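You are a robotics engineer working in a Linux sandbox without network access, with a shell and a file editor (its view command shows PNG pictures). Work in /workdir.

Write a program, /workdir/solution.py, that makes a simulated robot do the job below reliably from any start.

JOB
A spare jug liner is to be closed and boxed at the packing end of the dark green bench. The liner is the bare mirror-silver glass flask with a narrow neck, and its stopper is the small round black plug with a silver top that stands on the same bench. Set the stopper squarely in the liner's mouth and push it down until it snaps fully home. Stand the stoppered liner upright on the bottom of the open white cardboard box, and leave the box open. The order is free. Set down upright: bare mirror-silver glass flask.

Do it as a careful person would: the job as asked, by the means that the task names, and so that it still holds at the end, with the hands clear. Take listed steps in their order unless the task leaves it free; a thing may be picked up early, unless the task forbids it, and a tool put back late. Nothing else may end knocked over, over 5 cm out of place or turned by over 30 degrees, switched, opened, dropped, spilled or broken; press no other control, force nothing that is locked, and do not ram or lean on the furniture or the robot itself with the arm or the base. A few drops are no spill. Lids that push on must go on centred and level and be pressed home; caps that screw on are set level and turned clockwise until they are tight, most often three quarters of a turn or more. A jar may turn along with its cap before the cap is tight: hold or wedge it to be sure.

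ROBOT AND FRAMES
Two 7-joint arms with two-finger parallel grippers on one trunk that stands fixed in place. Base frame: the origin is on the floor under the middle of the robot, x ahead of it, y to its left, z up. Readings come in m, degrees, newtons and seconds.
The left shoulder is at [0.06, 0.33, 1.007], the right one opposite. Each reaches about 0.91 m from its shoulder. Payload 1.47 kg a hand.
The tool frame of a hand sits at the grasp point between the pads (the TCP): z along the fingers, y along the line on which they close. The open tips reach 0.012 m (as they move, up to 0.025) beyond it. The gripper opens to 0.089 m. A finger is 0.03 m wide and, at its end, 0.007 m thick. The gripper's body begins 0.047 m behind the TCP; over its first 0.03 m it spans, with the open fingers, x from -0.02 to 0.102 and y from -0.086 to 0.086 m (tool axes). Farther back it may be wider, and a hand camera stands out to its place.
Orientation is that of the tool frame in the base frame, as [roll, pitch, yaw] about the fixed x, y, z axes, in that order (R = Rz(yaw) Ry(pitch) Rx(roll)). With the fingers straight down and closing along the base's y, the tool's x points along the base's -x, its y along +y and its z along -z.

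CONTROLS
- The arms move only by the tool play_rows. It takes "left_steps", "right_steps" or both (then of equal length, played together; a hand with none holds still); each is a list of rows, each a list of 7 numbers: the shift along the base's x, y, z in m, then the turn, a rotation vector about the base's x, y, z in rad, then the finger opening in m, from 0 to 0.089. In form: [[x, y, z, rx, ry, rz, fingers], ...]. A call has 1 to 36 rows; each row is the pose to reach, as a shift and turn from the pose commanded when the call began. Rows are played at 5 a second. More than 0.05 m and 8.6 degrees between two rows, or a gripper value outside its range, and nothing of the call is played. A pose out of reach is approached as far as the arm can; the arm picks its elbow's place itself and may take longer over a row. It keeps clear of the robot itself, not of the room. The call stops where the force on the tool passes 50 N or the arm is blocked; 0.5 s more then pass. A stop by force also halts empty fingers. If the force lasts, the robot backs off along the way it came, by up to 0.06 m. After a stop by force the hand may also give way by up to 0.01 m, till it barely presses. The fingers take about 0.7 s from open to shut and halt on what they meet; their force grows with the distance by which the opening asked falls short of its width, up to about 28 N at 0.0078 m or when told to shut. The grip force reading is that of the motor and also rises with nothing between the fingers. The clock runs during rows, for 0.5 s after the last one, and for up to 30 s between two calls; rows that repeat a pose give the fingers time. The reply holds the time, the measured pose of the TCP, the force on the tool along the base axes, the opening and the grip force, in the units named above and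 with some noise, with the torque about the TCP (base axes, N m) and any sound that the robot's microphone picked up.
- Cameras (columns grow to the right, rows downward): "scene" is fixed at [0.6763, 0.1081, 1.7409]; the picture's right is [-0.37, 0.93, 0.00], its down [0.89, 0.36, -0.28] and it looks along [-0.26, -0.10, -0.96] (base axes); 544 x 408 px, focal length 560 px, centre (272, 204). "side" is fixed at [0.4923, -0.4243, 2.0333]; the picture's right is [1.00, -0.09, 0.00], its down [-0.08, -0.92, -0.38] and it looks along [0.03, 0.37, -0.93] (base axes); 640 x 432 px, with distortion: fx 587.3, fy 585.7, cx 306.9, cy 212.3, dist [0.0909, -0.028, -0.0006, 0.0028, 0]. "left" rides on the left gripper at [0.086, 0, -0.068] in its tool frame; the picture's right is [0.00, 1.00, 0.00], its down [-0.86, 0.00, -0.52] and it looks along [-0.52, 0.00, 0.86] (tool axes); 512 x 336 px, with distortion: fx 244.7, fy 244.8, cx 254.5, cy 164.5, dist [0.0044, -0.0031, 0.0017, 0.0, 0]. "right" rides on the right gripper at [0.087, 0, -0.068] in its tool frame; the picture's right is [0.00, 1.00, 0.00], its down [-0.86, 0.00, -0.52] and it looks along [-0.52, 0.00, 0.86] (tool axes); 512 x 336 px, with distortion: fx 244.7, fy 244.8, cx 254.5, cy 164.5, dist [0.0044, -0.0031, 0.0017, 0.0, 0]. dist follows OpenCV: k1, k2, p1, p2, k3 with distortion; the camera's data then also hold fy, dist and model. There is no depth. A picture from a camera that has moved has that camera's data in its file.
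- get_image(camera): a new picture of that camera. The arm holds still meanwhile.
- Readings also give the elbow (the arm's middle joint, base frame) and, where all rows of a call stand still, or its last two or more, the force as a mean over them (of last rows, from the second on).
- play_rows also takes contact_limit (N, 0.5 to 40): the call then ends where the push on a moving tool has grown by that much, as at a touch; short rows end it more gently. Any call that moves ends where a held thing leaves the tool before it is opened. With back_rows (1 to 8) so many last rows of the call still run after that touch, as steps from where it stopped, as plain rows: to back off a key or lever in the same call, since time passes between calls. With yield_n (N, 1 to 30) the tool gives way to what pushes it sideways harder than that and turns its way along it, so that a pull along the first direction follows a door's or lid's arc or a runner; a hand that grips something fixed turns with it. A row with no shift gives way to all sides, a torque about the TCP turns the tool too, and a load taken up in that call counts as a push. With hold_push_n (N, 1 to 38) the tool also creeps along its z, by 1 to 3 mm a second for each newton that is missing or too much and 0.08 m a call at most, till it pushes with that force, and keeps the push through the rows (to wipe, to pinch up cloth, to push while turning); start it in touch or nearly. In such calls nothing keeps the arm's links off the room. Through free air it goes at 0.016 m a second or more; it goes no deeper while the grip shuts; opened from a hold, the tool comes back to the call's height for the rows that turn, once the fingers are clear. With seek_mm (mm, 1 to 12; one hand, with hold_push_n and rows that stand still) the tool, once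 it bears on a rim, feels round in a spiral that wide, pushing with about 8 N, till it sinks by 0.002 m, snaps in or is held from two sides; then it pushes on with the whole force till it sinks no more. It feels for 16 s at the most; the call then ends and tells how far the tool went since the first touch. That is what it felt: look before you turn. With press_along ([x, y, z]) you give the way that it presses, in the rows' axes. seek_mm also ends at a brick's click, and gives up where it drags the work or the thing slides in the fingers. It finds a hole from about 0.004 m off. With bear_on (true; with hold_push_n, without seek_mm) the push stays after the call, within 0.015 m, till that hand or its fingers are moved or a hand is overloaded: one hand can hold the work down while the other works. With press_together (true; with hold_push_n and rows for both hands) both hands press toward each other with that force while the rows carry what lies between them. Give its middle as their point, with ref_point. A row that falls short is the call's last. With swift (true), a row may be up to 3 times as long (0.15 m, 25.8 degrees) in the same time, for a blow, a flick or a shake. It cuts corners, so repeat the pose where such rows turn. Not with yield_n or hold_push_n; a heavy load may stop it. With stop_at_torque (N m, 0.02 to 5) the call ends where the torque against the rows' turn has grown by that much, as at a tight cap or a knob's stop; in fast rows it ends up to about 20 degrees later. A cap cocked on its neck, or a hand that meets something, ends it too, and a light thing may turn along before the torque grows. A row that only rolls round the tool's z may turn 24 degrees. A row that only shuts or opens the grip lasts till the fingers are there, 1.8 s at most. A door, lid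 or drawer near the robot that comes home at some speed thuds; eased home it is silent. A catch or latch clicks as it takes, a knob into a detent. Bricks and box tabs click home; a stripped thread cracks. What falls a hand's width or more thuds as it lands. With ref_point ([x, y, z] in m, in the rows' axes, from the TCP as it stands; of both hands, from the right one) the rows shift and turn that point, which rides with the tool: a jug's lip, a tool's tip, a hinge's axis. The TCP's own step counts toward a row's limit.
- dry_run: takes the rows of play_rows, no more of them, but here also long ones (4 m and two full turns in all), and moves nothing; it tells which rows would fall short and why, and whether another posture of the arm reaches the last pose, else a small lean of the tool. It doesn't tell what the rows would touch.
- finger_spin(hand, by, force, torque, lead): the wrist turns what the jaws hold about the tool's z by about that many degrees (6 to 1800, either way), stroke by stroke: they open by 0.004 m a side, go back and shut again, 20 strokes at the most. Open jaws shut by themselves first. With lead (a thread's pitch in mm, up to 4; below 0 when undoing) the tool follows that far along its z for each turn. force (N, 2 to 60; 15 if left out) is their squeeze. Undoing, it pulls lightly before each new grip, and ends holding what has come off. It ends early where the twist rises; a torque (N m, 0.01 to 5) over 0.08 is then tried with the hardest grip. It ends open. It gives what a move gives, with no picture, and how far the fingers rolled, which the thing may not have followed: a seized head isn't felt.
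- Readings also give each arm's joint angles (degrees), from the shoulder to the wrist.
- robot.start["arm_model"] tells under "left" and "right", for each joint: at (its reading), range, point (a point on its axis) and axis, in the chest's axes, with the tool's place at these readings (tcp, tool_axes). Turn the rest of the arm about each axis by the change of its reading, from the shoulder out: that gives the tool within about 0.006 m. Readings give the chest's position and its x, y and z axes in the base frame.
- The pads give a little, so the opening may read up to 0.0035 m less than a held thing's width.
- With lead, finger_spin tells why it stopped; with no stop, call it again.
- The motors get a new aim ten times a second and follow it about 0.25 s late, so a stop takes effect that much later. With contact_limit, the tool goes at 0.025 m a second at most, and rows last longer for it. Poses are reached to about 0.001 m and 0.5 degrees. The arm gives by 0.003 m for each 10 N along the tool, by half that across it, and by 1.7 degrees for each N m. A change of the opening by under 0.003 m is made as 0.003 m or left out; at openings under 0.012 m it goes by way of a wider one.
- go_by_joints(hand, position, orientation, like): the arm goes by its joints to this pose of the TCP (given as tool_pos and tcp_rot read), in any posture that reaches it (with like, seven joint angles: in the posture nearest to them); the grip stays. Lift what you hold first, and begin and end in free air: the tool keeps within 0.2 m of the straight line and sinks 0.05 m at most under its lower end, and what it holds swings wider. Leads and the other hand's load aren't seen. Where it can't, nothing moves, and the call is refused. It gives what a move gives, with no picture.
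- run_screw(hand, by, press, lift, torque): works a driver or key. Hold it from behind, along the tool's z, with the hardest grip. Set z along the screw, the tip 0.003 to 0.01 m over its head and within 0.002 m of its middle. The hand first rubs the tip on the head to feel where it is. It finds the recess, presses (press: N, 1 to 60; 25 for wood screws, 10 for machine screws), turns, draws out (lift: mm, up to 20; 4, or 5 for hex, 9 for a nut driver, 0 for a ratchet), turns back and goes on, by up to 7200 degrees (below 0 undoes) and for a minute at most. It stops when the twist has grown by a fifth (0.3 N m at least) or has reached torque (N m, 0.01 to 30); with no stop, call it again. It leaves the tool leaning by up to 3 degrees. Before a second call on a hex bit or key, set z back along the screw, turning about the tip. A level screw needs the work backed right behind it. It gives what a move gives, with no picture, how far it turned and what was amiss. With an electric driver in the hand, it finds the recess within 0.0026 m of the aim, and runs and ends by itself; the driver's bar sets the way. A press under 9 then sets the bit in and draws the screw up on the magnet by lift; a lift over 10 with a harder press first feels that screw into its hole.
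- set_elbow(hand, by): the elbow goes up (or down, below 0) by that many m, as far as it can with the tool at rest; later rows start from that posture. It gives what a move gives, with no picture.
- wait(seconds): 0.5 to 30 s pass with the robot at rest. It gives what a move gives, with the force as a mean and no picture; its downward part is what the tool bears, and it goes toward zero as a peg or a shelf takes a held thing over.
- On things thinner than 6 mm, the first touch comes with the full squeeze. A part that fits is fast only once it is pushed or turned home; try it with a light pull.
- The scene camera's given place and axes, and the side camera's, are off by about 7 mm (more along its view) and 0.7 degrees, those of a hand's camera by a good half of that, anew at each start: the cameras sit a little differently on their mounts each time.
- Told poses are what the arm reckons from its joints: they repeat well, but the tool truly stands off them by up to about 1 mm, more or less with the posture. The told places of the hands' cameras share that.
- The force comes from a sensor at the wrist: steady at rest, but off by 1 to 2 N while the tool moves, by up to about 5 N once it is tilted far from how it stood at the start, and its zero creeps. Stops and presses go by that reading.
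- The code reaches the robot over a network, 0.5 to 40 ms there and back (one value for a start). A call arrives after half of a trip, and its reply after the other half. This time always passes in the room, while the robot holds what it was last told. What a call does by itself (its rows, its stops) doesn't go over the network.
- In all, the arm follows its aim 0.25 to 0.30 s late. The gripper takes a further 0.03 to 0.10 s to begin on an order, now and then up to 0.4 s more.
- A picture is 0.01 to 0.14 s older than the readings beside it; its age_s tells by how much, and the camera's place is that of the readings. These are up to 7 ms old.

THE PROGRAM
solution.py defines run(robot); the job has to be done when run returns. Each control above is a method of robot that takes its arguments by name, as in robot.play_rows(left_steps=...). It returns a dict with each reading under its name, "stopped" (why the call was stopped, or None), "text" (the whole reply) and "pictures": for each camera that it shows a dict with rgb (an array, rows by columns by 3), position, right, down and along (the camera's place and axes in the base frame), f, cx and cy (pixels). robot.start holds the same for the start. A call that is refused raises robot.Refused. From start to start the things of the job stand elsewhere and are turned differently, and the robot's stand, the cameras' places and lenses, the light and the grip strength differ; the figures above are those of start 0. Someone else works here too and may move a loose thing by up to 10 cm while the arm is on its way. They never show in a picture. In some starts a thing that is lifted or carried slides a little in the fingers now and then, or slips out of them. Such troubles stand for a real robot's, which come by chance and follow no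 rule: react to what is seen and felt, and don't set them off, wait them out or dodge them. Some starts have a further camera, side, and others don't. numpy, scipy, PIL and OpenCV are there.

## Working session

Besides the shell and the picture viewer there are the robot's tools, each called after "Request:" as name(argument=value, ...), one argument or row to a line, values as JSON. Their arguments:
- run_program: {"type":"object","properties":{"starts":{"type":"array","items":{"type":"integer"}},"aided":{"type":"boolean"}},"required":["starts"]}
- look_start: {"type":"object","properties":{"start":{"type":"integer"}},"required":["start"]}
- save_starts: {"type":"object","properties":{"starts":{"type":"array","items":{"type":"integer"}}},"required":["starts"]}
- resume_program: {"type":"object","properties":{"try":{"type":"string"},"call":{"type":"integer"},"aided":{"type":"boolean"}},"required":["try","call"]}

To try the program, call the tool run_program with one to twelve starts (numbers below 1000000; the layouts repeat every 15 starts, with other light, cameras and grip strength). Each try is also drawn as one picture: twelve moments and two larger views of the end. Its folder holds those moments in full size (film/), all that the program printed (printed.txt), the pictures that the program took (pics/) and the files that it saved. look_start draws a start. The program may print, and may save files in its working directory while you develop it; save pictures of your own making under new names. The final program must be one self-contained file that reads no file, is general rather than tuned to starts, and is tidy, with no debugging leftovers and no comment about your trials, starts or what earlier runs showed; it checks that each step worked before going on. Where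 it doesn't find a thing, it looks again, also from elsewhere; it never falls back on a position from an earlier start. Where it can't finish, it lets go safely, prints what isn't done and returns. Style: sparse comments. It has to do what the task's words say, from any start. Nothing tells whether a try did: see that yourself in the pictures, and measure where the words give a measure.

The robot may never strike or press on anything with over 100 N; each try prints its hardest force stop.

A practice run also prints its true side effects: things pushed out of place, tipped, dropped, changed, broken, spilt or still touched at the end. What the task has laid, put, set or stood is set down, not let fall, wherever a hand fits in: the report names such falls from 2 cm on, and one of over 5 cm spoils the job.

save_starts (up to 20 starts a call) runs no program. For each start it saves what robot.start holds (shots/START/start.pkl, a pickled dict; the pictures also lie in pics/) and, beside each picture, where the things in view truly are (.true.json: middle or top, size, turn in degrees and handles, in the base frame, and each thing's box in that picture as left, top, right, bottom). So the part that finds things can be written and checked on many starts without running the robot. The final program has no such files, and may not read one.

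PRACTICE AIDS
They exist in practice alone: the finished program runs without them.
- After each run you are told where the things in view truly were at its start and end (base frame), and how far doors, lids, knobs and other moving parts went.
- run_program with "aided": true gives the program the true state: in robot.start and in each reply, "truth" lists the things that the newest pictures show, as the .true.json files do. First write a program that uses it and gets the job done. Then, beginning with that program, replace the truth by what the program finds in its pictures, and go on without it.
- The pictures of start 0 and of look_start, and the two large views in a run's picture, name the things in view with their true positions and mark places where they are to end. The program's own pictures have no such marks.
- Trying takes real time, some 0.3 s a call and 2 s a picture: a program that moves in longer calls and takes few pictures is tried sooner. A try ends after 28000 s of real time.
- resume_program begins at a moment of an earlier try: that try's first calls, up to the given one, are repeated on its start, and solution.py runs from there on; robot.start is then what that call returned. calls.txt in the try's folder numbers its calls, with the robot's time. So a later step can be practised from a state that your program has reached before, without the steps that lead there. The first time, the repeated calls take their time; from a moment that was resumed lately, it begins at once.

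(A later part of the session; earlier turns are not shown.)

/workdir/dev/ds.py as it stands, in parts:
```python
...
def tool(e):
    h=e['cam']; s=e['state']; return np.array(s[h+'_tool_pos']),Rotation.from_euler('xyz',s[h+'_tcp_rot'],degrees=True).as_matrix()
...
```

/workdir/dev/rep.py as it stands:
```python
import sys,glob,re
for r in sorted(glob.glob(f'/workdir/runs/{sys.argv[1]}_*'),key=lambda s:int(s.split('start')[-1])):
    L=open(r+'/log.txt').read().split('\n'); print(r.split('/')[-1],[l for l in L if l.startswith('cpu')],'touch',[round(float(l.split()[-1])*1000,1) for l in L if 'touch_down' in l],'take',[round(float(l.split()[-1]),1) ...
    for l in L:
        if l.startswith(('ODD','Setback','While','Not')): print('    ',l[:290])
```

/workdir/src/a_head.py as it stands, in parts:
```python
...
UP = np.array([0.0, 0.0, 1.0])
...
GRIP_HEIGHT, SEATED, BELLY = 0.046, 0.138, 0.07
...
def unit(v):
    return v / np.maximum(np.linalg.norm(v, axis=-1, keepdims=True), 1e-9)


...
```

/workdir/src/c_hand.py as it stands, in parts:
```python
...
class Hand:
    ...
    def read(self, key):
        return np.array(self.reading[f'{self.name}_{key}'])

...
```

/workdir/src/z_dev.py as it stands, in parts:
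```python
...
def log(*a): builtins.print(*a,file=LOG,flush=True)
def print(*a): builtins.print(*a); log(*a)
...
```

```bash
cd /workdir; python dev/rep.py 014
```

```text
014_start0 ['cpu 10.836955642'] touch [20.4, 21.0, 21.7, 25.1, 24.4, 24.8, 17.4, 16.8, 16.6, 12.7] take [0.3, 2.3] press ['True'] free ['l21', 'l21', 'l22', 'r18', 'r18', 'r18'] minsup 0.53 [0.59, 0.66, 0.75]
     ODD 36 62.1 jug stopper [0.6, 0.24, 0.792] [0.592, 0.128, 0.97] tilt 7 yaw -90.0 -82.0 L [0.5998, 0.2397, 0.8105] [0.5961, 0.126, 1.0041] R [0.3301, -0.3303, 1.1502] [0.33, -0.3304, 1.1503] [-0.003 -0.     0.018] [-0.004 -0.     0.034]
     ODD 75 102.2 jug stopper [0.609, 0.124, 0.916] [0.614, 0.121, 0.916] tilt 0 yaw -87.0 -87.0 L [0.6079, 0.125, 0.9505] [0.6085, 0.1254, 0.9503] R [0.3301, -0.3303, 1.1502] [0.3301, -0.3304, 1.1502] [-0.004  0.     0.034] [0.001 0.001 0.035]
014_start1 ['cpu 10.610955479'] touch [23.5, 23.9, 11.9, 12.6] take [0.4, 2.8] press ['True'] free ['l24', 'l23', 'l26', 'r16', 'r18', 'r18'] minsup 0.63 [0.58, 0.69, 0.76]
014_start2 ['cpu 10.608972554'] touch [11.2, 12.3] take [0.4, 2.8] press ['True'] free ['l30', 'l30', 'l30', 'r18', 'r18', 'r18'] minsup 0.61 [0.61, 0.68, 0.76]
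014_start4 ['cpu 10.148029835'] touch [11.0, 13.5] take [0.5, 2.9] press ['True'] free ['l27', 'l27', 'l28', 'r17', 'r17', 'r17'] minsup 0.6 [0.46, 0.78, 0.74]
014_start5 ['cpu 10.957190579'] touch [12.0, 13.0] take [0.5, 2.8] press ['True'] free ['r25', 'r26', 'r26', 'r12', 'r12', 'r12'] minsup 0.68 [0.43, 0.75, 0.78]
014_start6 ['cpu 10.290876477'] touch [11.4, 12.9] take [0.4, 3.1] press ['True'] free ['l30', 'l28', 'l28', 'r16', 'r13', 'r13'] minsup 0.61 [0.66, 0.77, 0.67]
014_start7 ['cpu 12.814914672'] touch [26.4, 22.6, 22.3, 22.5, 22.4, 22.6, 22.4, 22.4, 22.3, 22.4, 23.2, 22.0, 22.3, 22.2, 22.5, 22.3, 22.2, 22.0, 21.9, 21.6, 21.3, 22.1, 10.6, 12.6] take [0.5, 2.8] press ['True'] free ['l29', 'l29', 'l28', 'r20', 'r20', 'r20'] minsup 0.57 [0.73, 0.65, 0.68, 0.61]
     ODD 40 66.6 jug stopper [0.609, -0.06, 0.946] [0.61, -0.06, 0.929] tilt 0 yaw -106.0 -108.0 L [0.6076, -0.061, 0.9646] [0.6085, -0.0613, 0.9508] R [0.3302, -0.3298, 1.15] [0.3302, -0.3298, 1.15] [0.001 0.001 0.019] [0.002 0.001 0.022]
     Setback: the plug did not find the mouth.
     ODD 110 151.9 jug stopper [0.57, -0.09, 0.968] [0.567, -0.026, 0.964] tilt 9 yaw 97.0 17.0 L [0.5671, -0.0935, 0.9901] [0.5644, -0.0251, 0.9896] R [0.3301, -0.3298, 1.15] [0.3301, -0.3296, 1.15] [ 0.004 -0.001  0.022] [ 0.003 -0.001  0.026]
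     ODD 112 157.3 jug stopper [0.567, -0.026, 0.964] [0.634, -0.038, 0.969] tilt 8 yaw 17.0 -83.0 L [0.5644, -0.0251, 0.9896] [0.6288, -0.0431, 0.9999] R [0.3301, -0.3296, 1.15] [0.3301, -0.3297, 1.15] [ 0.003 -0.001  0.026] [0.001 0.001 0.032]
014_start8 ['cpu 10.996411752'] touch [12.4, 12.3] take [0.4, 2.9] press ['True'] free ['l27', 'l30', 'l30', 'r19', 'r19', 'r19'] minsup 0.6 [0.56, 0.69, 0.57]
```

```bash
cd /workdir; cat > dev/ins.py <<'E'
from ds import *
np.set_printoptions(precision=1,suppress=True,linewidth=200)
for r in sys.argv[1:]:
    P=pickle.load(open(f'/workdir/runs/{r}/pics.pkl','rb')); L=open(f'/workdir/runs/{r}/log.txt').read().split('\n'); print(r)
    for e in P:
        if e['cam'] in('left','right') and e['state'][e['cam']+'_opening']<.075:
            p,R=tool(e); T=e['truth']; S=np.array(T['jug stopper']['centre']); Lc=np.array(T['bare glass liner']['centre']); y=R[:,1]; x=unit(np.cross(y,UP)); A=np.column_stack([x,np.cross(UP,x),UP])
            print(e['n'],e['tag'][-28:],'S-tcp',(S-p+(GRIP_HEIGHT-.0275)*UP)@A*1000,'tilt',T['jug stopper']['tilt'],'tooltilt',np.degrees(np.arcsin(R[:,2]@x)).round(1),'L-S',((Lc-S)@A*1000)[:2],'op',e['state'][e['cam']+'_opening'],[l.split('array')[1][1:] for l in L if l.startswith(f"[{e['n']}] fit ('Round")])
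E
cd dev; python ins.py 014_start0 014_start1 | cut -c1-250;  python ins.py 014_start7 | cut -c1-250 | awk 'NR<9 || NR>21'; grep -h "locate" ../runs/014_start7/log.txt ../runs/014_start1/log.txt| head -20
```

```text
014_start0
33 close_liner/take S-tcp [ 0.2 -0.3 -0.4] tilt 0 tooltilt -9.8 L-S [-77.6  93.5] op 0.0683 ['[ -0.0004,  -0.0005,   0.0003, -10.0037]), 0.67)']
37 work/close_liner/look_at S-tcp [  4.6  -0.  -15.6] tilt 7 tooltilt 0.3 L-S [-21.   -0.2] op 0.0689 ['[ -0.0009,  -0.0002,  -0.0143, -10.0481]), 0.53)', '[-0.0018, -0.0002, -0.0143, -2.2842]), 0.61)', '[0.61  , 0.1193, 0.7489]), 0.68)']
39 work/close_liner/enter_mouth S-tcp [ -2.   -0.4 -15.9] tilt 4 tooltilt -10.0 L-S [ 1.4 -0.3] op 0.0689 ['[  0.0004,  -0.0001,  -0.0187, -10.0299]), 0.6)']
42 work/close_liner/enter_mouth S-tcp [ -1.5  -0.3 -16.6] tilt 4 tooltilt -10.0 L-S [2.2 0.2] op 0.0689 ['[ -0.0004,  -0.0001,  -0.0181, -10.002 ]), 0.56)']
45 work/close_liner/enter_mouth S-tcp [ -2.5   0.1 -16.6] tilt 4 tooltilt -10.2 L-S [3.1 0.7] op 0.0689 ['[-0.0011, -0.0002, -0.0176, -9.9757]), 0.56)']
48 work/close_liner/enter_mouth S-tcp [ -2.   -0.2 -16.7] tilt 3 tooltilt -9.8 L-S [-0.2  2.2] op 0.0689 ['[ 0.0002,  0.0001, -0.0188, -9.9431]), 0.55)', '[-0.0009, -0.0001, -0.0154, -5.6821]), 0.75)']
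51 work/close_liner/enter_mouth S-tcp [ -1.6  -0.2 -16.7] tilt 4 tooltilt -10.1 L-S [-6.4  0.8] op 0.0689 ['[-0.0005,  0.0002, -0.0158, -5.7604]), 0.8)']
54 work/close_liner/enter_mouth S-tcp [ -1.3   0.3 -16.5] tilt 3 tooltilt -9.8 L-S [-6.2 -1.4] op 0.0689 ['[-0.0005, -0.    , -0.0156, -5.8296]), 0.78)']
57 work/close_liner/enter_mouth S-tcp [ -2.2  -0.2 -16.6] tilt 4 tooltilt -10.4 L-S [-4.3 -2.6] op 0.0689 ['[-0.0008, -0.0004, -0.0154, -5.8745]), 0.76)']
60 work/close_liner/enter_mouth S-tcp [ -1.8  -0.6 -16.1] tilt 4 tooltilt -10.1 L-S [-1.4  0.3] op 0.0689 ['[-0.0002, -0.0001, -0.0156, -5.9375]), 0.8)']
63 work/close_liner/enter_mouth S-tcp [ -2.3   0.  -15.8] tilt 3 tooltilt -9.8 L-S [-0.5  0.9] op 0.0689 ['[-0.0012, -0.0004, -0.0155, -5.967 ]), 0.73)']
66 work/close_liner/enter_mouth S-tcp [ -1.7   0.  -16.3] tilt 4 tooltilt -10.1 L-S [-3.3  1.5] op 0.0689 ['[-0.0007, -0.0002, -0.0157, -6.0073]), 0.76)']
93 box_liner/take S-tcp [-0.2 -0.8 -0.6] tilt 0 tooltilt -10.0 L-S [0. 0.] op 0.0689 ['[ 0.0001,  0.0002, -0.0006, -9.9179]), 0.74)']
97 run/work/box_liner S-tcp [-1.1  0.3 -0.7] tilt 2 tooltilt -10.9 L-S [-1.5  1.7] op 0.0689 ['[-0.0004,  0.0002, -0.0003, -9.8976]), 0.78)']
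014_start1
34 close_liner/take S-tcp [-0.6  0.2  0.3] tilt 0 tooltilt 0.2 L-S [102.5  66.7] op 0.0691 ['[-0.0012,  0.0001,  0.0003, -0.037 ]), 0.63)']
38 work/close_liner/look_at S-tcp [-0.8 -0.   0.1] tilt 0 tooltilt 0.2 L-S [-16.6   0.1] op 0.0691 ['[-0.0012,  0.0002,  0.0007, -0.0492]), 0.77)', '[0.6077, 0.0168, 0.7481]), 0.72)']
40 work/close_liner/enter_mouth S-tcp [-0.8 -0.  -0. ] tilt 0 tooltilt 0.3 L-S [-0.9 -0.4] op 0.0691 ['[-0.0013,  0.0001,  0.0006, -0.0575]), 0.77)']
43 work/close_liner/enter_mouth S-tcp [-0.4  0.1 -0.4] tilt 0 tooltilt 0.4 L-S [-1.8 -0.8] op 0.0691 ['[-0.0017,  0.    ,  0.0007, -0.0923]), 0.7)']
46 work/close_liner/enter_mouth S-tcp [-0.8 -0.2  0.4] tilt 1 tooltilt -0.4 L-S [-0.1 -2.2] op 0.0691 ['[-0.0015,  0.0001,  0.0006, -0.1282]), 0.68)']
77 box_liner/take S-tcp [-1.1 -0.6  0.1] tilt 0 tooltilt -10.2 L-S [0. 0.] op 0.0697 ['[-0.0011,  0.0006,  0.0004, -9.9241]), 0.72)']
81 run/work/box_liner S-tcp [1.  4.9 0.4] tilt 16 tooltilt -3.2 L-S [11.  21.4] op 0.0697 ['[-0.0013,  0.0006,  0.0001, -9.9444]), 0.8)']
014_start7
32 close_liner/take S-tcp [ 1.   0.2 -0.7] tilt 0 tooltilt 9.9 L-S [ -94.6 -176.4] op 0.0689 ['[-0.0004, -0.0002, -0.0001,  9.9317]), 0.73)']
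36 work/close_liner/look_at S-tcp [3.1 1.2 0. ] tilt 5 tooltilt 14.9 L-S [-19.    0.3] op 0.0689 ['[-0.0007, -0.0003, -0.0007,  9.7927]), 0.84)', '[ 0.6068, -0.0617,  0.7511]), 0.92)']
38 work/close_liner/enter_mouth S-tcp [ 1.1  1.3 -0.3] tilt 1 tooltilt 9.5 L-S [-1.2 -0.7] op 0.0689 ['[-0.0004,  0.    , -0.0004,  9.7103]), 0.83)']
41 work/close_liner/enter_mouth S-tcp [ 1.8  0.9 -3.3] tilt 0 tooltilt 9.5 L-S [-1.9  0.5] op 0.0683 ['[-0.0004,  0.0001, -0.0044,  9.5804]), 0.82)']
44 work/close_liner/enter_mouth S-tcp [ 2.2  0.4 -3.4] tilt 0 tooltilt 9.6 L-S [-2.7  1.7] op 0.0683 ['[-0.0001, -0.0004, -0.0044,  9.4523]), 0.83)']
47 work/close_liner/enter_mouth S-tcp [ 1.7  1.5 -4.2] tilt 1 tooltilt 10.1 L-S [-2.7 -2.4] op 0.0683 ['[ 0.0001,  0.0001, -0.0045,  9.35  ]), 0.83)']
50 work/close_liner/enter_mouth S-tcp [ 1.8  0.6 -3.4] tilt 0 tooltilt 9.5 L-S [ 0.7 -1.2] op 0.0683 ['[-0.0001, -0.0001, -0.0044,  9.2633]), 0.84)']
92 work/close_liner/enter_mouth S-tcp [ 1.2  0.8 -4.4] tilt 0 tooltilt 9.7 L-S [-1.9  4.6] op 0.0683 ['[-0.    , -0.    , -0.0048,  9.1835]), 0.83)']
95 work/close_liner/enter_mouth S-tcp [ 1.2  0.6 -3.2] tilt 0 tooltilt 9.7 L-S [-3.4  2.9] op 0.0683 ['[ 0.    , -0.0001, -0.0044,  9.2183]), 0.84)']
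109 prepare/walk_round/look_at S-tcp [-4.5 -0.8 -3.6] tilt 10 tooltilt 0.0 L-S [-48.4   1.2] op 0.0683 ['[ 0.0037, -0.0026, -0.009 ,  9.2544]), 0.76)', '[ 0.6029, -0.0615,  0.7445]), 0.66)']
111 prepare/walk_round/look_at S-tcp [-2.6 -1.  -7.1] tilt 9 tooltilt -0.1 L-S [-53.3  -0.5] op 0.0683 ['[ 0.001 , -0.0027, -0.0079,  9.0501]), 0.75)', '[ 0.6083, -0.0587,  0.7492]), 0.82)']
113 prepare/walk_round/look_at S-tcp [  7.3   0.6 -12.4] tilt 8 tooltilt 15.0 L-S [-34.1  -0.4] op 0.0689 ['[ 0.0006, -0.0004, -0.0143,  8.9827]), 0.57)', '[ 0.6061, -0.0624,  0.7512]), 0.83)']
115 work/close_liner/look_at S-tcp [  6.6   1.8 -12.2] tilt 8 tooltilt 15.1 L-S [-22.   -0.2] op 0.0689 ['[ 0.0001, -0.0002, -0.0141,  8.8951]), 0.65)', '[ 0.6073, -0.0618,  0.7493]), 0.8)']
117 work/close_liner/enter_mouth S-tcp [  2.9   1.8 -12.4] tilt 2 tooltilt 9.0 L-S [-1. -0.] op 0.0689 ['[ 0.0003, -0.0002, -0.0138,  8.8004]), 0.66)']
120 work/close_liner/enter_mouth S-tcp [  2.9   1.4 -12.7] tilt 2 tooltilt 9.0 L-S [-2. -0.] op 0.0689 ['[ 0.0003, -0.0002, -0.0142,  8.6781]), 0.7)']
123 work/close_liner/enter_mouth S-tcp [  2.2   1.  -12.8] tilt 2 tooltilt 8.5 L-S [-3. -0.] op 0.0689 ['[ 0.0005, -0.0005, -0.0138,  8.5495]), 0.72)']
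126 work/close_liner/enter_mouth S-tcp [  2.9   1.4 -12.2] tilt 2 tooltilt 8.9 L-S [-2. -2.] op 0.0689 ['[ 0.0007, -0.0007, -0.0142,  8.4139]), 0.72)']
155 box_liner/take S-tcp [-1.2 -0.4  0. ] tilt 0 tooltilt -10.5 L-S [0.6 0.8] op 0.0695 ['[ -0.0005,  -0.0005,   0.0006, -10.002 ]), 0.75)']
159 run/work/box_liner S-tcp [-0.6  0.1 -0.7] tilt 1 tooltilt -10.3 L-S [0.7 0.7] op 0.0695 ['[ -0.0003,   0.0006,   0.0001, -10.0945]), 0.84)']
[20] locate (array([ 0.6047, -0.0602,  0.7499]), array([ 0.    ,  0.0008, -0.0053, -0.0007, -0.    , -0.    ]))
[22] locate (array([ 0.6078, -0.0617,  0.7499]), array([ 0.0029, -0.0001, -0.0067, -0.0001,  0.0019,  0.0003]))
[24] locate (array([ 0.6072, -0.0618,  0.7499]), array([ 0.0029,  0.0005, -0.0059,  0.0003,  0.0019,  0.0008]))
[26] locate (array([0.5997, 0.1392, 0.7499]), array([ 0.0029,  0.0006, -0.0065,  0.0005,  0.0017,  0.0007]))
[28] locate (array([0.5997, 0.1393, 0.7498]), array([ 0.0029,  0.0006, -0.0064,  0.0007,  0.0017,  0.0008]))
[36] locate (array([ 0.6073, -0.0616,  0.75  ]), array([ 0.003 ,  0.0006, -0.0062,  0.001 ,  0.0012,  0.0005]))
[109] locate (array([ 0.6046, -0.0601,  0.7499]), array([ 0.    ,  0.0008, -0.0052, -0.0003,  0.0001,  0.    ]))
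[111] locate (array([ 0.6072, -0.0617,  0.7499]), array([ 0.0026,  0.0002, -0.0062,  0.0002,  0.0017,  0.0006]))
[113] locate (array([ 0.607 , -0.0616,  0.7498]), array([ 0.0027,  0.0003, -0.0056,  0.0004,  0.0016,  0.0006]))
[115] locate (array([ 0.6071, -0.0618,  0.7498]), array([ 0.0027,  0.0003, -0.0057,  0.0004,  0.0016,  0.0006]))
[141] locate (array([ 0.6072, -0.0612,  0.8881]), array([-0.    , -0.0005,  0.0034,  0.0004,  0.0001,  0.    ]))
[143] locate (array([ 0.608 , -0.0609,  0.8881]), array([-0.0008, -0.0007,  0.0039, -0.0001, -0.0004, -0.    ]))
[145] locate (array([ 0.6082, -0.061 ,  0.8881]), array([-0.0008, -0.0009,  0.0037,  0.0001, -0.0003, -0.    ]))
[149] locate (array([ 0.6084, -0.0612,  0.888 ]), array([-0.0008, -0.0008,  0.0035,  0.    , -0.0002,  0.0001]))
[151] locate (array([ 0.6082, -0.0611,  0.8881]), array([-0.0008, -0.0007,  0.0032,  0.0004, -0.0002, -0.0008]))
[166] locate (array([ 0.5971, -0.3163,  0.8909]), array([-0.0006, -0.0007,  0.0035,  0.0004, -0.0012, -0.0019]))
[21] locate (array([0.6058, 0.0194, 0.75  ]), array([ 0.    ,  0.    , -0.0001, -0.    ,  0.0001,  0.0001]))
[23] locate (array([0.608 , 0.0175, 0.75  ]), array([ 0.0025,  0.0007,  0.0003, -0.0004,  0.0017,  0.0004]))
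[25] locate (array([0.608 , 0.0174, 0.75  ]), array([ 0.0025,  0.0006,  0.0018, -0.0003,  0.0017,  0.0004]))
[27] locate (array([0.6002, 0.1392, 0.7501]), array([ 0.0025,  0.0005,  0.0023, -0.0001,  0.0016,  0.0003]))
```

```bash
cd /workdir; wc -l src/*; cat src/a_head.py src/b_world.py src/c_hand.py
```

```text
   69 src/a_head.py
  106 src/b_world.py
  250 src/c_hand.py
   86 src/d_plan.py
  259 src/e_see.py
  103 src/f_find.py
  350 src/g_job.py
  150 src/z_aided.py
   62 src/z_dev.py
  146 src/z_tol.py
 1581 total
"""Close a glass jug liner with its stopper and stand it in the open box.

Things are found by matching their known shapes to the pictures. Every grip, view and path is
searched for reach and clearance. The stopper is pressed home on the bench, and the liner is
then carried by it.
"""
import itertools

import cv2
import numpy as np
from scipy import ndimage, spatial
from scipy.spatial.transform import Rotation

UP = np.array([0.0, 0.0, 1.0])
BENCH, BENCH_AREA = 0.75, ((0.42, 0.86), (-0.5, 0.5))
TRAVEL_HEIGHT = 1.15

# Round things as stacks of (radius, bottom, top) cylinders, and their edges as (radius, height).
LINER_HEIGHT = 0.151
LINER_SOLID = [(0.05, 0.0, 0.115), (0.037, 0.115, 0.132), (0.026, 0.132, LINER_HEIGHT)]
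STOPPER_HEIGHT, CAP_WIDTH = 0.055, 0.07
STOPPER_SOLID = [(0.016, 0.0, 0.021), (0.028, 0.021, 0.04), (0.035, 0.04, STOPPER_HEIGHT)]
RIM, MOUTH, DOME = (0.02315, 0.1497), (0.0171, 0.1485), (0.02074, 0.0537)
CAP = [(0.0338, 0.04), (0.0347, 0.0483), (0.0317, 0.0525)]
COLLAR = [(0.028, 0.04), (0.0274, 0.0222)]
PLUG = [(0.0159, 0.021), (0.0159, 0.0007)]

# Heights over a thing's foot: of the grip on the stopper; of the stopper's foot and the belly on the liner.
GRIP_HEIGHT, SEATED, BELLY = 0.046, 0.138, 0.07

# Box walls as (direction, distance from the middle, half length, height); flaps hinge on top.
BOX_WALLS = [(0, 0.0925, 0.073, 0.215), (90, 0.0725, 0.093, 0.218),
             (180, 0.0925, 0.073, 0.215), (270, 0.0725, 0.093, 0.218)]
FLAP_LENGTH, FLAP_INSET, FLAP_ANGLES = 0.0745, 0.0035, (40, 30, 40, 30)
BOX_FLOOR, BOX_RISE = 0.003, 0.26

WIDE, RELEASE = 0.089, 0.082
CAMERA_MOUNT = np.array([0.086, 0.0, -0.068])
MOUNT_SPREAD = [0.002, 0.002, 0.004, 0.004, 0.004, 0.004]
FEWEST_MARKS = 20
WRIST_REACH, WRIST_BACK, WRIST_OFFSET = 0.634, 0.247, 0.076
UPPER_ARM, FOREARM = 0.2977, 0.3511


class Setback(Exception):
    """A step did not work; the job goes on from a fresh look."""


def unit(v):
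    return v / np.maximum(np.linalg.norm(v, axis=-1, keepdims=True), 1e-9)


def heading(degrees):
    a = np.radians(degrees)
    return np.stack([np.cos(a), np.sin(a), np.zeros_like(a)], -1)


def turn(vector):
    return Rotation.from_rotvec(vector).as_matrix()


def grid(*axes):
    return np.array(list(itertools.product(*axes)), float)


def raised(pose, height):
    return pose + [0, 0, height, 0, 0]


# ---------------------------------------------------------------- shapes and clearance

def box_plates(box):
    """Walls, then flaps, as (middle of the lower edge, along, up, half length, height).

    A box is [x, y, yaw, four flap angles].
    """
    walls, flaps = [], []
    for (angle, distance, half, height), flap in zip(BOX_WALLS, np.radians(box[3:])):
        out, along = heading(box[2] + angle), heading(box[2] + angle + 90)
        foot = np.array([box[0], box[1], BENCH]) + distance * out
        walls.append((foot, along, UP, half, height))
        flaps.append((foot + height * UP, along, np.cos(flap) * UP + np.sin(flap) * out,
                      half - FLAP_INSET, FLAP_LENGTH))
    return walls + flaps


def box_distance(points, box):
    nearest = np.full(points.shape[:-1], np.inf)
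    for foot, along, up, half, height in box_plates(box):
        axes = np.stack([along, up, np.cross(along, up)], 1)
        local = points @ axes - (foot + up * height / 2) @ axes
        beyond = np.maximum(np.abs(local) - [half, height / 2, 0], 0)
        nearest = np.minimum(nearest, np.einsum('...i,...i', beyond, beyond))
    return np.sqrt(nearest) - 0.0015


def solid_distance(points, solid, foot):
    height, radius = points[..., 2] - foot[2], np.linalg.norm(points[..., :2] - foot[:2], axis=-1)
    return np.min([np.hypot(np.maximum(radius - r, 0),
                            np.maximum(np.maximum(low - height, height - high), 0))
                   for r, low, high in solid], 0)


class World:
    """Where things are believed to be: the box, the feet of the liner and the stopper, the jugs.

    Until the box is known, all the space that it could take up counts as filled.
    """

    def __init__(self):
        self.forget()

    def forget(self):
        self.box = self.liner = self.stopper = self.jugs = None

    def distance(self, points, skip=()):
        found = [np.full(points.shape[:-1], 0.1)]
        if 'bench' not in skip:
            found.append(points[..., 2] - BENCH)
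        if self.box is None:
            found.append(np.hypot(np.maximum(BENCH_AREA[0][0] - points[..., 0], 0),
                                  np.maximum(points[..., 2] - BENCH - 0.29, 0)))
        elif 'box' not in skip:
            found.append(box_distance(points, self.box))
        if self.liner is not None and 'liner' not in skip:
            found.append(solid_distance(points, LINER_SOLID, self.liner))
        if self.stopper is not None and 'stopper' not in skip:
            found.append(solid_distance(points, STOPPER_SOLID, self.stopper))
        if self.jugs is not None:
            found.append(self.jugs.query(points, distance_upper_bound=0.1)[0])
        return np.min(found, 0)


def hand_spheres(opening):
    """The hand as rows of [x, y, z, radius] in the tool frame."""
    tip, knuckle_y, knuckle_z = (np.interp(opening, [0, 0.07, WIDE], v) for v in
                                 ([0.025, 0.02, 0.014], [0.045, 0.07, 0.077], [-0.05, -0.056, -0.064]))
    finger = opening / 2 + 0.006
    rows = [(0.092, 0, -0.078, 0.021), (0.07, 0, -0.096, 0.01), (0.05, 0, -0.11, 0.01),
            (-0.038, 0, -0.095, 0.024), (0, 0, -0.07, 0.028), (0, 0, -0.17, 0.043),
            (0, 0, -0.21, 0.043), (0, 0, -0.25, 0.045)]
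    for s in (-1, 1):
        rows += [(x, s * finger, tip - back, 0.008) for x in (-0.009, 0.009)
                 for back in (0.006, 0.022, 0.038)]
        rows += [(0, s * knuckle_y, knuckle_z, 0.011),
                 (0, s * (knuckle_y + finger) / 2, (knuckle_z + tip - 0.04) / 2, 0.013),
                 (0, s * 0.027, -0.07, 0.029), (0, s * 0.021, -0.1, 0.034), (0, s * 0.013, -0.133, 0.039),
                 (0.015, s * 0.042, -0.056, 0.012), (-0.015, s * 0.042, -0.056, 0.012)]
    return np.array(rows)


def gripped(grip):
    """The stopper's foot and axes in the tool frame.

    A grip is the cap's [ahead, across, up] from the TCP, and the tool's tilt that holds it upright.
    """
    upright = turn([0, np.radians(grip[3] - 180), 0])
    return upright @ (grip[:3] - GRIP_HEIGHT * UP), upright


def load_of(grip, with_liner):
    """The point by which a load is steered, and the load as spheres, in the tool frame."""
    rows = [(0, 0, 0.013, 0.019), (0, 0, 0.034, 0.03)]
    rows += [(0.025 * x, 0.025 * y, 0.047, 0.012) for x, y, _ in heading(np.arange(0, 360, 45))]
    if with_liner:
        rows += [(0, 0, height - SEATED, radius) for height, radius in
                 ((0.046, 0.05), (0.068, 0.051), (0.09, 0.049), (0.122, 0.033))]
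    foot, upright = gripped(grip)
    return foot + with_liner * (BELLY - SEATED) * upright[:, 2], carried(np.array(rows), foot, upright)


def carried(spheres, origin, axes):
    return np.column_stack([origin + spheres[:, :3] @ axes.T, spheres[:, 3]])


# ---------------------------------------------------------------- arms

class Hand:
    """One arm. A pose is [x, y, z, yaw, tilt] of a point that rides with the tool.

    Tilt is about the closing line. A pose out of reach leans toward the shoulder about that point.
    """

    def __init__(self, robot, name, world):
        self.robot, self.name, self.world = robot, name, world
        self.side = 1 if name == 'left' else -1
        self.reading = dict(robot.start)
        self.shoulder = (np.array(self.reading['chest position'])
                         + self.reading['arm_model'][name]['point'][0])
        self.aim = self.measured()
        self.opening = WIDE
        self.point, self.grip, self.load = np.zeros(3), None, None
        self.snapped = False
        x_axis = self.aim[1][:, 0]
        self.pose = np.array([*self.aim[0], np.degrees(np.arctan2(-x_axis[1], -x_axis[0])), 0.0])

    def call(self, control, **arguments):
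        try:
            reply = getattr(self.robot, control)(**arguments)
        except self.robot.Refused as refusal:
            raise Setback(f'the robot refused a move: {refusal}') from None
        self.reading.update(reply)
        self.snapped |= 'snap' in str(reply.get('heard'))

    def read(self, key):
        return np.array(self.reading[f'{self.name}_{key}'])

    def measured(self):
        return self.read('tool_pos'), Rotation.from_euler('xyz', self.read('tcp_rot'), degrees=True).as_matrix()

    def bearing(self, place):
        return np.degrees(np.arctan2(*(np.asarray(place)[..., :2] - self.shoulder[:2]).T[::-1]))

    def yaws(self, place, step=15):
        """The yaws that the last joint allows over this place."""
        return self.bearing(place) + self.side * np.arange(35, 336, step)

    def wrist(self, tcp, axes):
        along = axes[..., 2]
        flange = tcp - WRIST_BACK * along
        home = self.shoulder - flange
        return flange + WRIST_OFFSET * unit(home - np.sum(home * along, -1, keepdims=True) * along)

    def frames(self, poses, point=None):
        """The TCPs, tool axes, leans and wrist distances of these poses."""
        poses = np.atleast_2d(poses)
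        point = self.point if point is None else point
        place = poses[:, :3]
        angles = np.column_stack([180 - poses[:, 4], poses[:, 3]])
        upright = Rotation.from_euler('yz', angles, degrees=True).as_matrix()
        hinge = np.cross(unit((place - self.shoulder) * [1, 1, 0]), UP)

        def leaned(rows, lean):
            axes = turn(hinge[rows] * np.radians(lean)[:, None]) @ upright[rows]
            tcp = place[rows] - axes @ point
            return tcp, axes, np.linalg.norm(self.wrist(tcp, axes) - self.shoulder, axis=1)

        every, lean = np.arange(len(poses)), np.zeros(len(poses))
        far = every[leaned(every, lean)[2] > WRIST_REACH]
        if len(far):
            low, high = np.zeros(len(far)), np.full(len(far), 40.0)
            for _ in range(7):
                middle = (low + high) / 2
                short = leaned(far, middle)[2] > WRIST_REACH
                low, high = np.where(short, middle, low), np.where(short, high, middle)
            lean[far] = high
        tcp, axes, stretch = leaned(every, lean)
        return tcp, axes, lean, stretch

    def forearm(self, tcp, axes):
        """Three points from the wrist toward a raised elbow."""
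        wrist = self.wrist(tcp, axes)
        span = np.linalg.norm(wrist - self.shoulder, axis=1, keepdims=True)
        along = (wrist - self.shoulder) / span
        part = (span ** 2 + UPPER_ARM ** 2 - FOREARM ** 2) / (2 * span)
        elbow = (self.shoulder + part * along
                 + np.sqrt(np.maximum(UPPER_ARM ** 2 - part ** 2, 0)) * unit(UP - along[:, 2:] * along))
        return np.stack([wrist + k * (elbow - wrist) for k in (0, 0.25, 0.5)], 1)

    def clearance(self, tcp, axes, spheres, skip=()):
        centres = tcp[:, None] + spheres[:, :3] @ axes.transpose(0, 2, 1)
        return (self.world.distance(centres, skip) - spheres[:, 3]).min(1)

    def room(self, poses, skip=(), point=None, load=None, opening=None):
        """Clearance (below 0 where out of reach), lean and wrist distance at each pose."""
        tcp, axes, lean, stretch = self.frames(poses, point)
        load = self.load if load is None else load
        opening = opening or (WIDE if load is None else CAP_WIDTH)
        free = np.minimum(self.clearance(tcp, axes, hand_spheres(opening), skip),
                          self.world.distance(self.forearm(tcp, axes), skip).min(1) - 0.06)
        if load is not None:
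            free = np.minimum(free, self.clearance(tcp, axes, load, (*skip, 'bench')))
        reachable = (stretch <= WRIST_REACH + 0.002) & (stretch > 0.25)
        return np.where(reachable, free, -0.1), lean, stretch

    def set_point(self, point):
        self.point = np.array(point, float)
        self.pose[:3] = self.aim[0] + self.aim[1] @ self.point

    def hold(self, grip, with_liner=False):
        """Note how the stopper sits in the fingers; None for an empty hand."""
        self.grip = grip
        point, self.load = (np.zeros(3), None) if grip is None else load_of(grip, with_liner)
        self.set_point(point)

    def body(self):
        """The hand, its load and the arm as spheres in the base frame."""
        tcp, axes = self.measured()
        own = hand_spheres(self.read('opening'))
        joints = [self.wrist(tcp, axes), self.read('elbow'), self.shoulder]
        links = np.concatenate([np.linspace(a, b, 7) for a, b in zip(joints, joints[1:])])
        return np.vstack([carried(own if self.load is None else np.vstack([own, self.load]), tcp, axes),
                          np.column_stack([links, np.full(len(links), 0.06)])])

    def jaws(self):
        own = hand_spheres(self.read('opening'))
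        return carried(own[(np.abs(own[:, 1]) > 0.03) & (own[:, 3] < 0.014)], *self.measured())

    def play(self, tcps, axes, **options):
        """Send these frames as the rows of one call; tell whether it ran to its end."""
        turns = Rotation.from_matrix(np.array(axes) @ self.aim[1].T).as_rotvec()
        rows = np.column_stack([np.array(tcps) - self.aim[0], turns, np.full(len(turns), self.opening)])
        self.call('play_rows', **{f'{self.name}_steps': rows.tolist()}, **options)
        stopped = self.reading['stopped']
        self.aim = self.measured() if stopped else (np.array(tcps[-1]), np.array(axes[-1]))
        return not stopped

    def follow(self, path, step=0.035, twist=7.0, **options):
        """Move through these poses; tell whether the last one was reached."""
        corners = [self.pose, *np.atleast_2d(path)]
        fine = np.concatenate([np.linspace(a, b, 300) for a, b in zip(corners, corners[1:])])
        tcp, axes = self.frames(fine)[:2]
        tcp, axes = np.vstack([[self.aim[0]], tcp]), np.vstack([[self.aim[1]], axes])
        angle = np.degrees(Rotation.from_matrix(axes[1:] @ axes[:-1].transpose(0, 2, 1)).magnitude())
        effort = np.cumsum(np.maximum(np.linalg.norm(np.diff(tcp, axis=0), axis=1) / step, angle / twist))
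        count = int(np.ceil(effort[-1])) + 1
        marks = np.interp(np.arange(1, count + 2), [0, 1, count, count + 1],
                          [0, 0.5 / count, 1 - 0.5 / count, 1]) * effort[-1]
        picks = np.minimum(np.searchsorted(effort, marks), len(fine) - 1)
        picks[-1] = len(fine) - 1
        swept = np.cumsum(angle)[picks]
        parts = max(int(np.ceil(len(picks) / 36)), int(np.ceil(swept[-1] / 150)))
        while any(np.ptp(s) > 160 for s in np.array_split(swept, parts)):
            parts += 1
        for part in np.array_split(picks, parts):
            done = self.play(tcp[part + 1], axes[part + 1], **options)
            here, turned = self.measured()
            if not done or np.linalg.norm(here - self.aim[0]) > 0.006:
                gap = (np.linalg.norm(tcp[1:] - here, axis=1)
                       + 0.05 * np.linalg.norm(axes[1:] - turned, axis=(1, 2)))
                self.aim, self.pose = (here, turned), fine[gap.argmin()].copy()
                self.set_point(self.point)
                return False
            self.pose = fine[part[-1]].copy()
        return True

    def route(self, goal):
        """The shortest of a family of up-back-and-over paths that stays clear, with its clearance."""
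        start, goal = self.pose, np.array(goal, float)
        top = max(start[2], goal[2])
        paths = [np.array([start, start, (start + goal) / 2, (start + goal) / 2, goal, goal])]
        for rise, lift, first, last, late in grid((0, 0.05, 0.1, 0.17, 0.25), (0.3, 1), (0, 0.07, 0.15),
                                                  (0, 0.07, 0.15), (0, 1)):
            a, b, c, d = start.copy(), start.copy(), goal.copy(), goal.copy()
            b[2] = c[2] = top + rise
            a[2], d[2] = a[2] + lift * (b[2] - a[2]), d[2] + lift * (c[2] - d[2])
            b[:2] -= first * heading(self.bearing(start))[:2]
            c[:2] -= last * heading(self.bearing(goal))[:2]
            if late and first + last == 0:
                continue
            if late:
                b[0] = c[0] = min(b[0], c[0])
            paths.append(np.array([start, a, b, c, d, goal]))
        lengths = [np.linalg.norm(np.diff(p[:, :3], axis=0), axis=1).sum() for p in paths]
        wanted = min(0.025, self.room([start, goal])[0].min() - 0.003)
        best = (-np.inf, None)
        for index in np.argsort(lengths, kind='stable'):
            path = paths[index]
            counts = [2 + int(np.linalg.norm((b - a) * [1, 1, 1, 0.002, 0.004]) / 0.012)
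                      for a, b in zip(path, path[1:])]
            free = self.room(np.concatenate([np.linspace(a, b, n) for a, b, n in
                                             zip(path, path[1:], counts)]))[0].min()
            if free > best[0] + 0.001:
                best = (free, path[1:])
            if free >= wanted:
                break
        return best[1], best[0], wanted

    def move(self, path, **options):
        if not self.follow(path, **options):
            raise Setback(f'the {self.name} hand was stopped on its way ({self.reading["stopped"]})')

    def travel(self, goal):
        path, free, wanted = self.route(goal)
        if free < min(wanted, 0.004):
            raise Setback(f'the {self.name} hand has no clear way')
        self.move(path, **({} if self.load is None else {'step': 0.025, 'twist': 5}))

    def touch_down(self, pose):
        """Sink gently toward this pose; gives the height over it at which the load came to rest."""
        free = self.follow(pose, step=0.003, contact_limit=3)
        if free or not self.holds_cap():
            raise Setback('nothing bore the load where it should have')
        return self.pose[2] - pose[2]

    def fingers(self, opening):
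        self.opening = opening
        self.play([self.aim[0]] * 4, [self.aim[1]] * 4)

    def force(self):
        self.call('wait', seconds=0.6)
        return self.read('mean force')

    def holds_cap(self):
        return self.opening == 0 and abs(self.read('opening') - CAP_WIDTH) < 0.005

    def press(self, most):
        """Push straight down in small steps until a snap is heard or the push is too hard; then ease off."""
        (start, level), rest = self.measured(), self.force()
        self.snapped = False
        for _ in range(16):
            here, axes = self.measured()
            shift = (start - here) * [1, 1, 0] - 0.003 * UP
            self.play([self.aim[0] + shift] * 3, [level @ axes.T @ self.aim[1]] * 3)
            push, sunk = (self.read('mean force') - rest)[2], start[2] - self.measured()[0][2]
            if self.snapped or self.reading['stopped'] or push > most or sunk > 0.009:
                break
        eased = np.array([*start[:2], self.measured()[0][2]])
        self.play([(self.aim[0] + eased) / 2, eased, eased], [self.aim[1], level, level])
        self.set_point(self.point)
        return self.snapped

    def let_go(self, opening=WIDE):
        self.fingers(opening)
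        self.hold(None)
        self.move(raised(self.pose, 0.06), step=0.012)

    def park(self):
        goal = np.array([0.33, 0.33 * self.side, TRAVEL_HEIGHT, 70 * self.side, 0])
        if self.grip is not None:
            goal[[2, 4]] = TRAVEL_HEIGHT - 0.08, self.grip[3]
        if np.abs(self.pose - goal).max() > 0.005:
            self.travel(goal)
```

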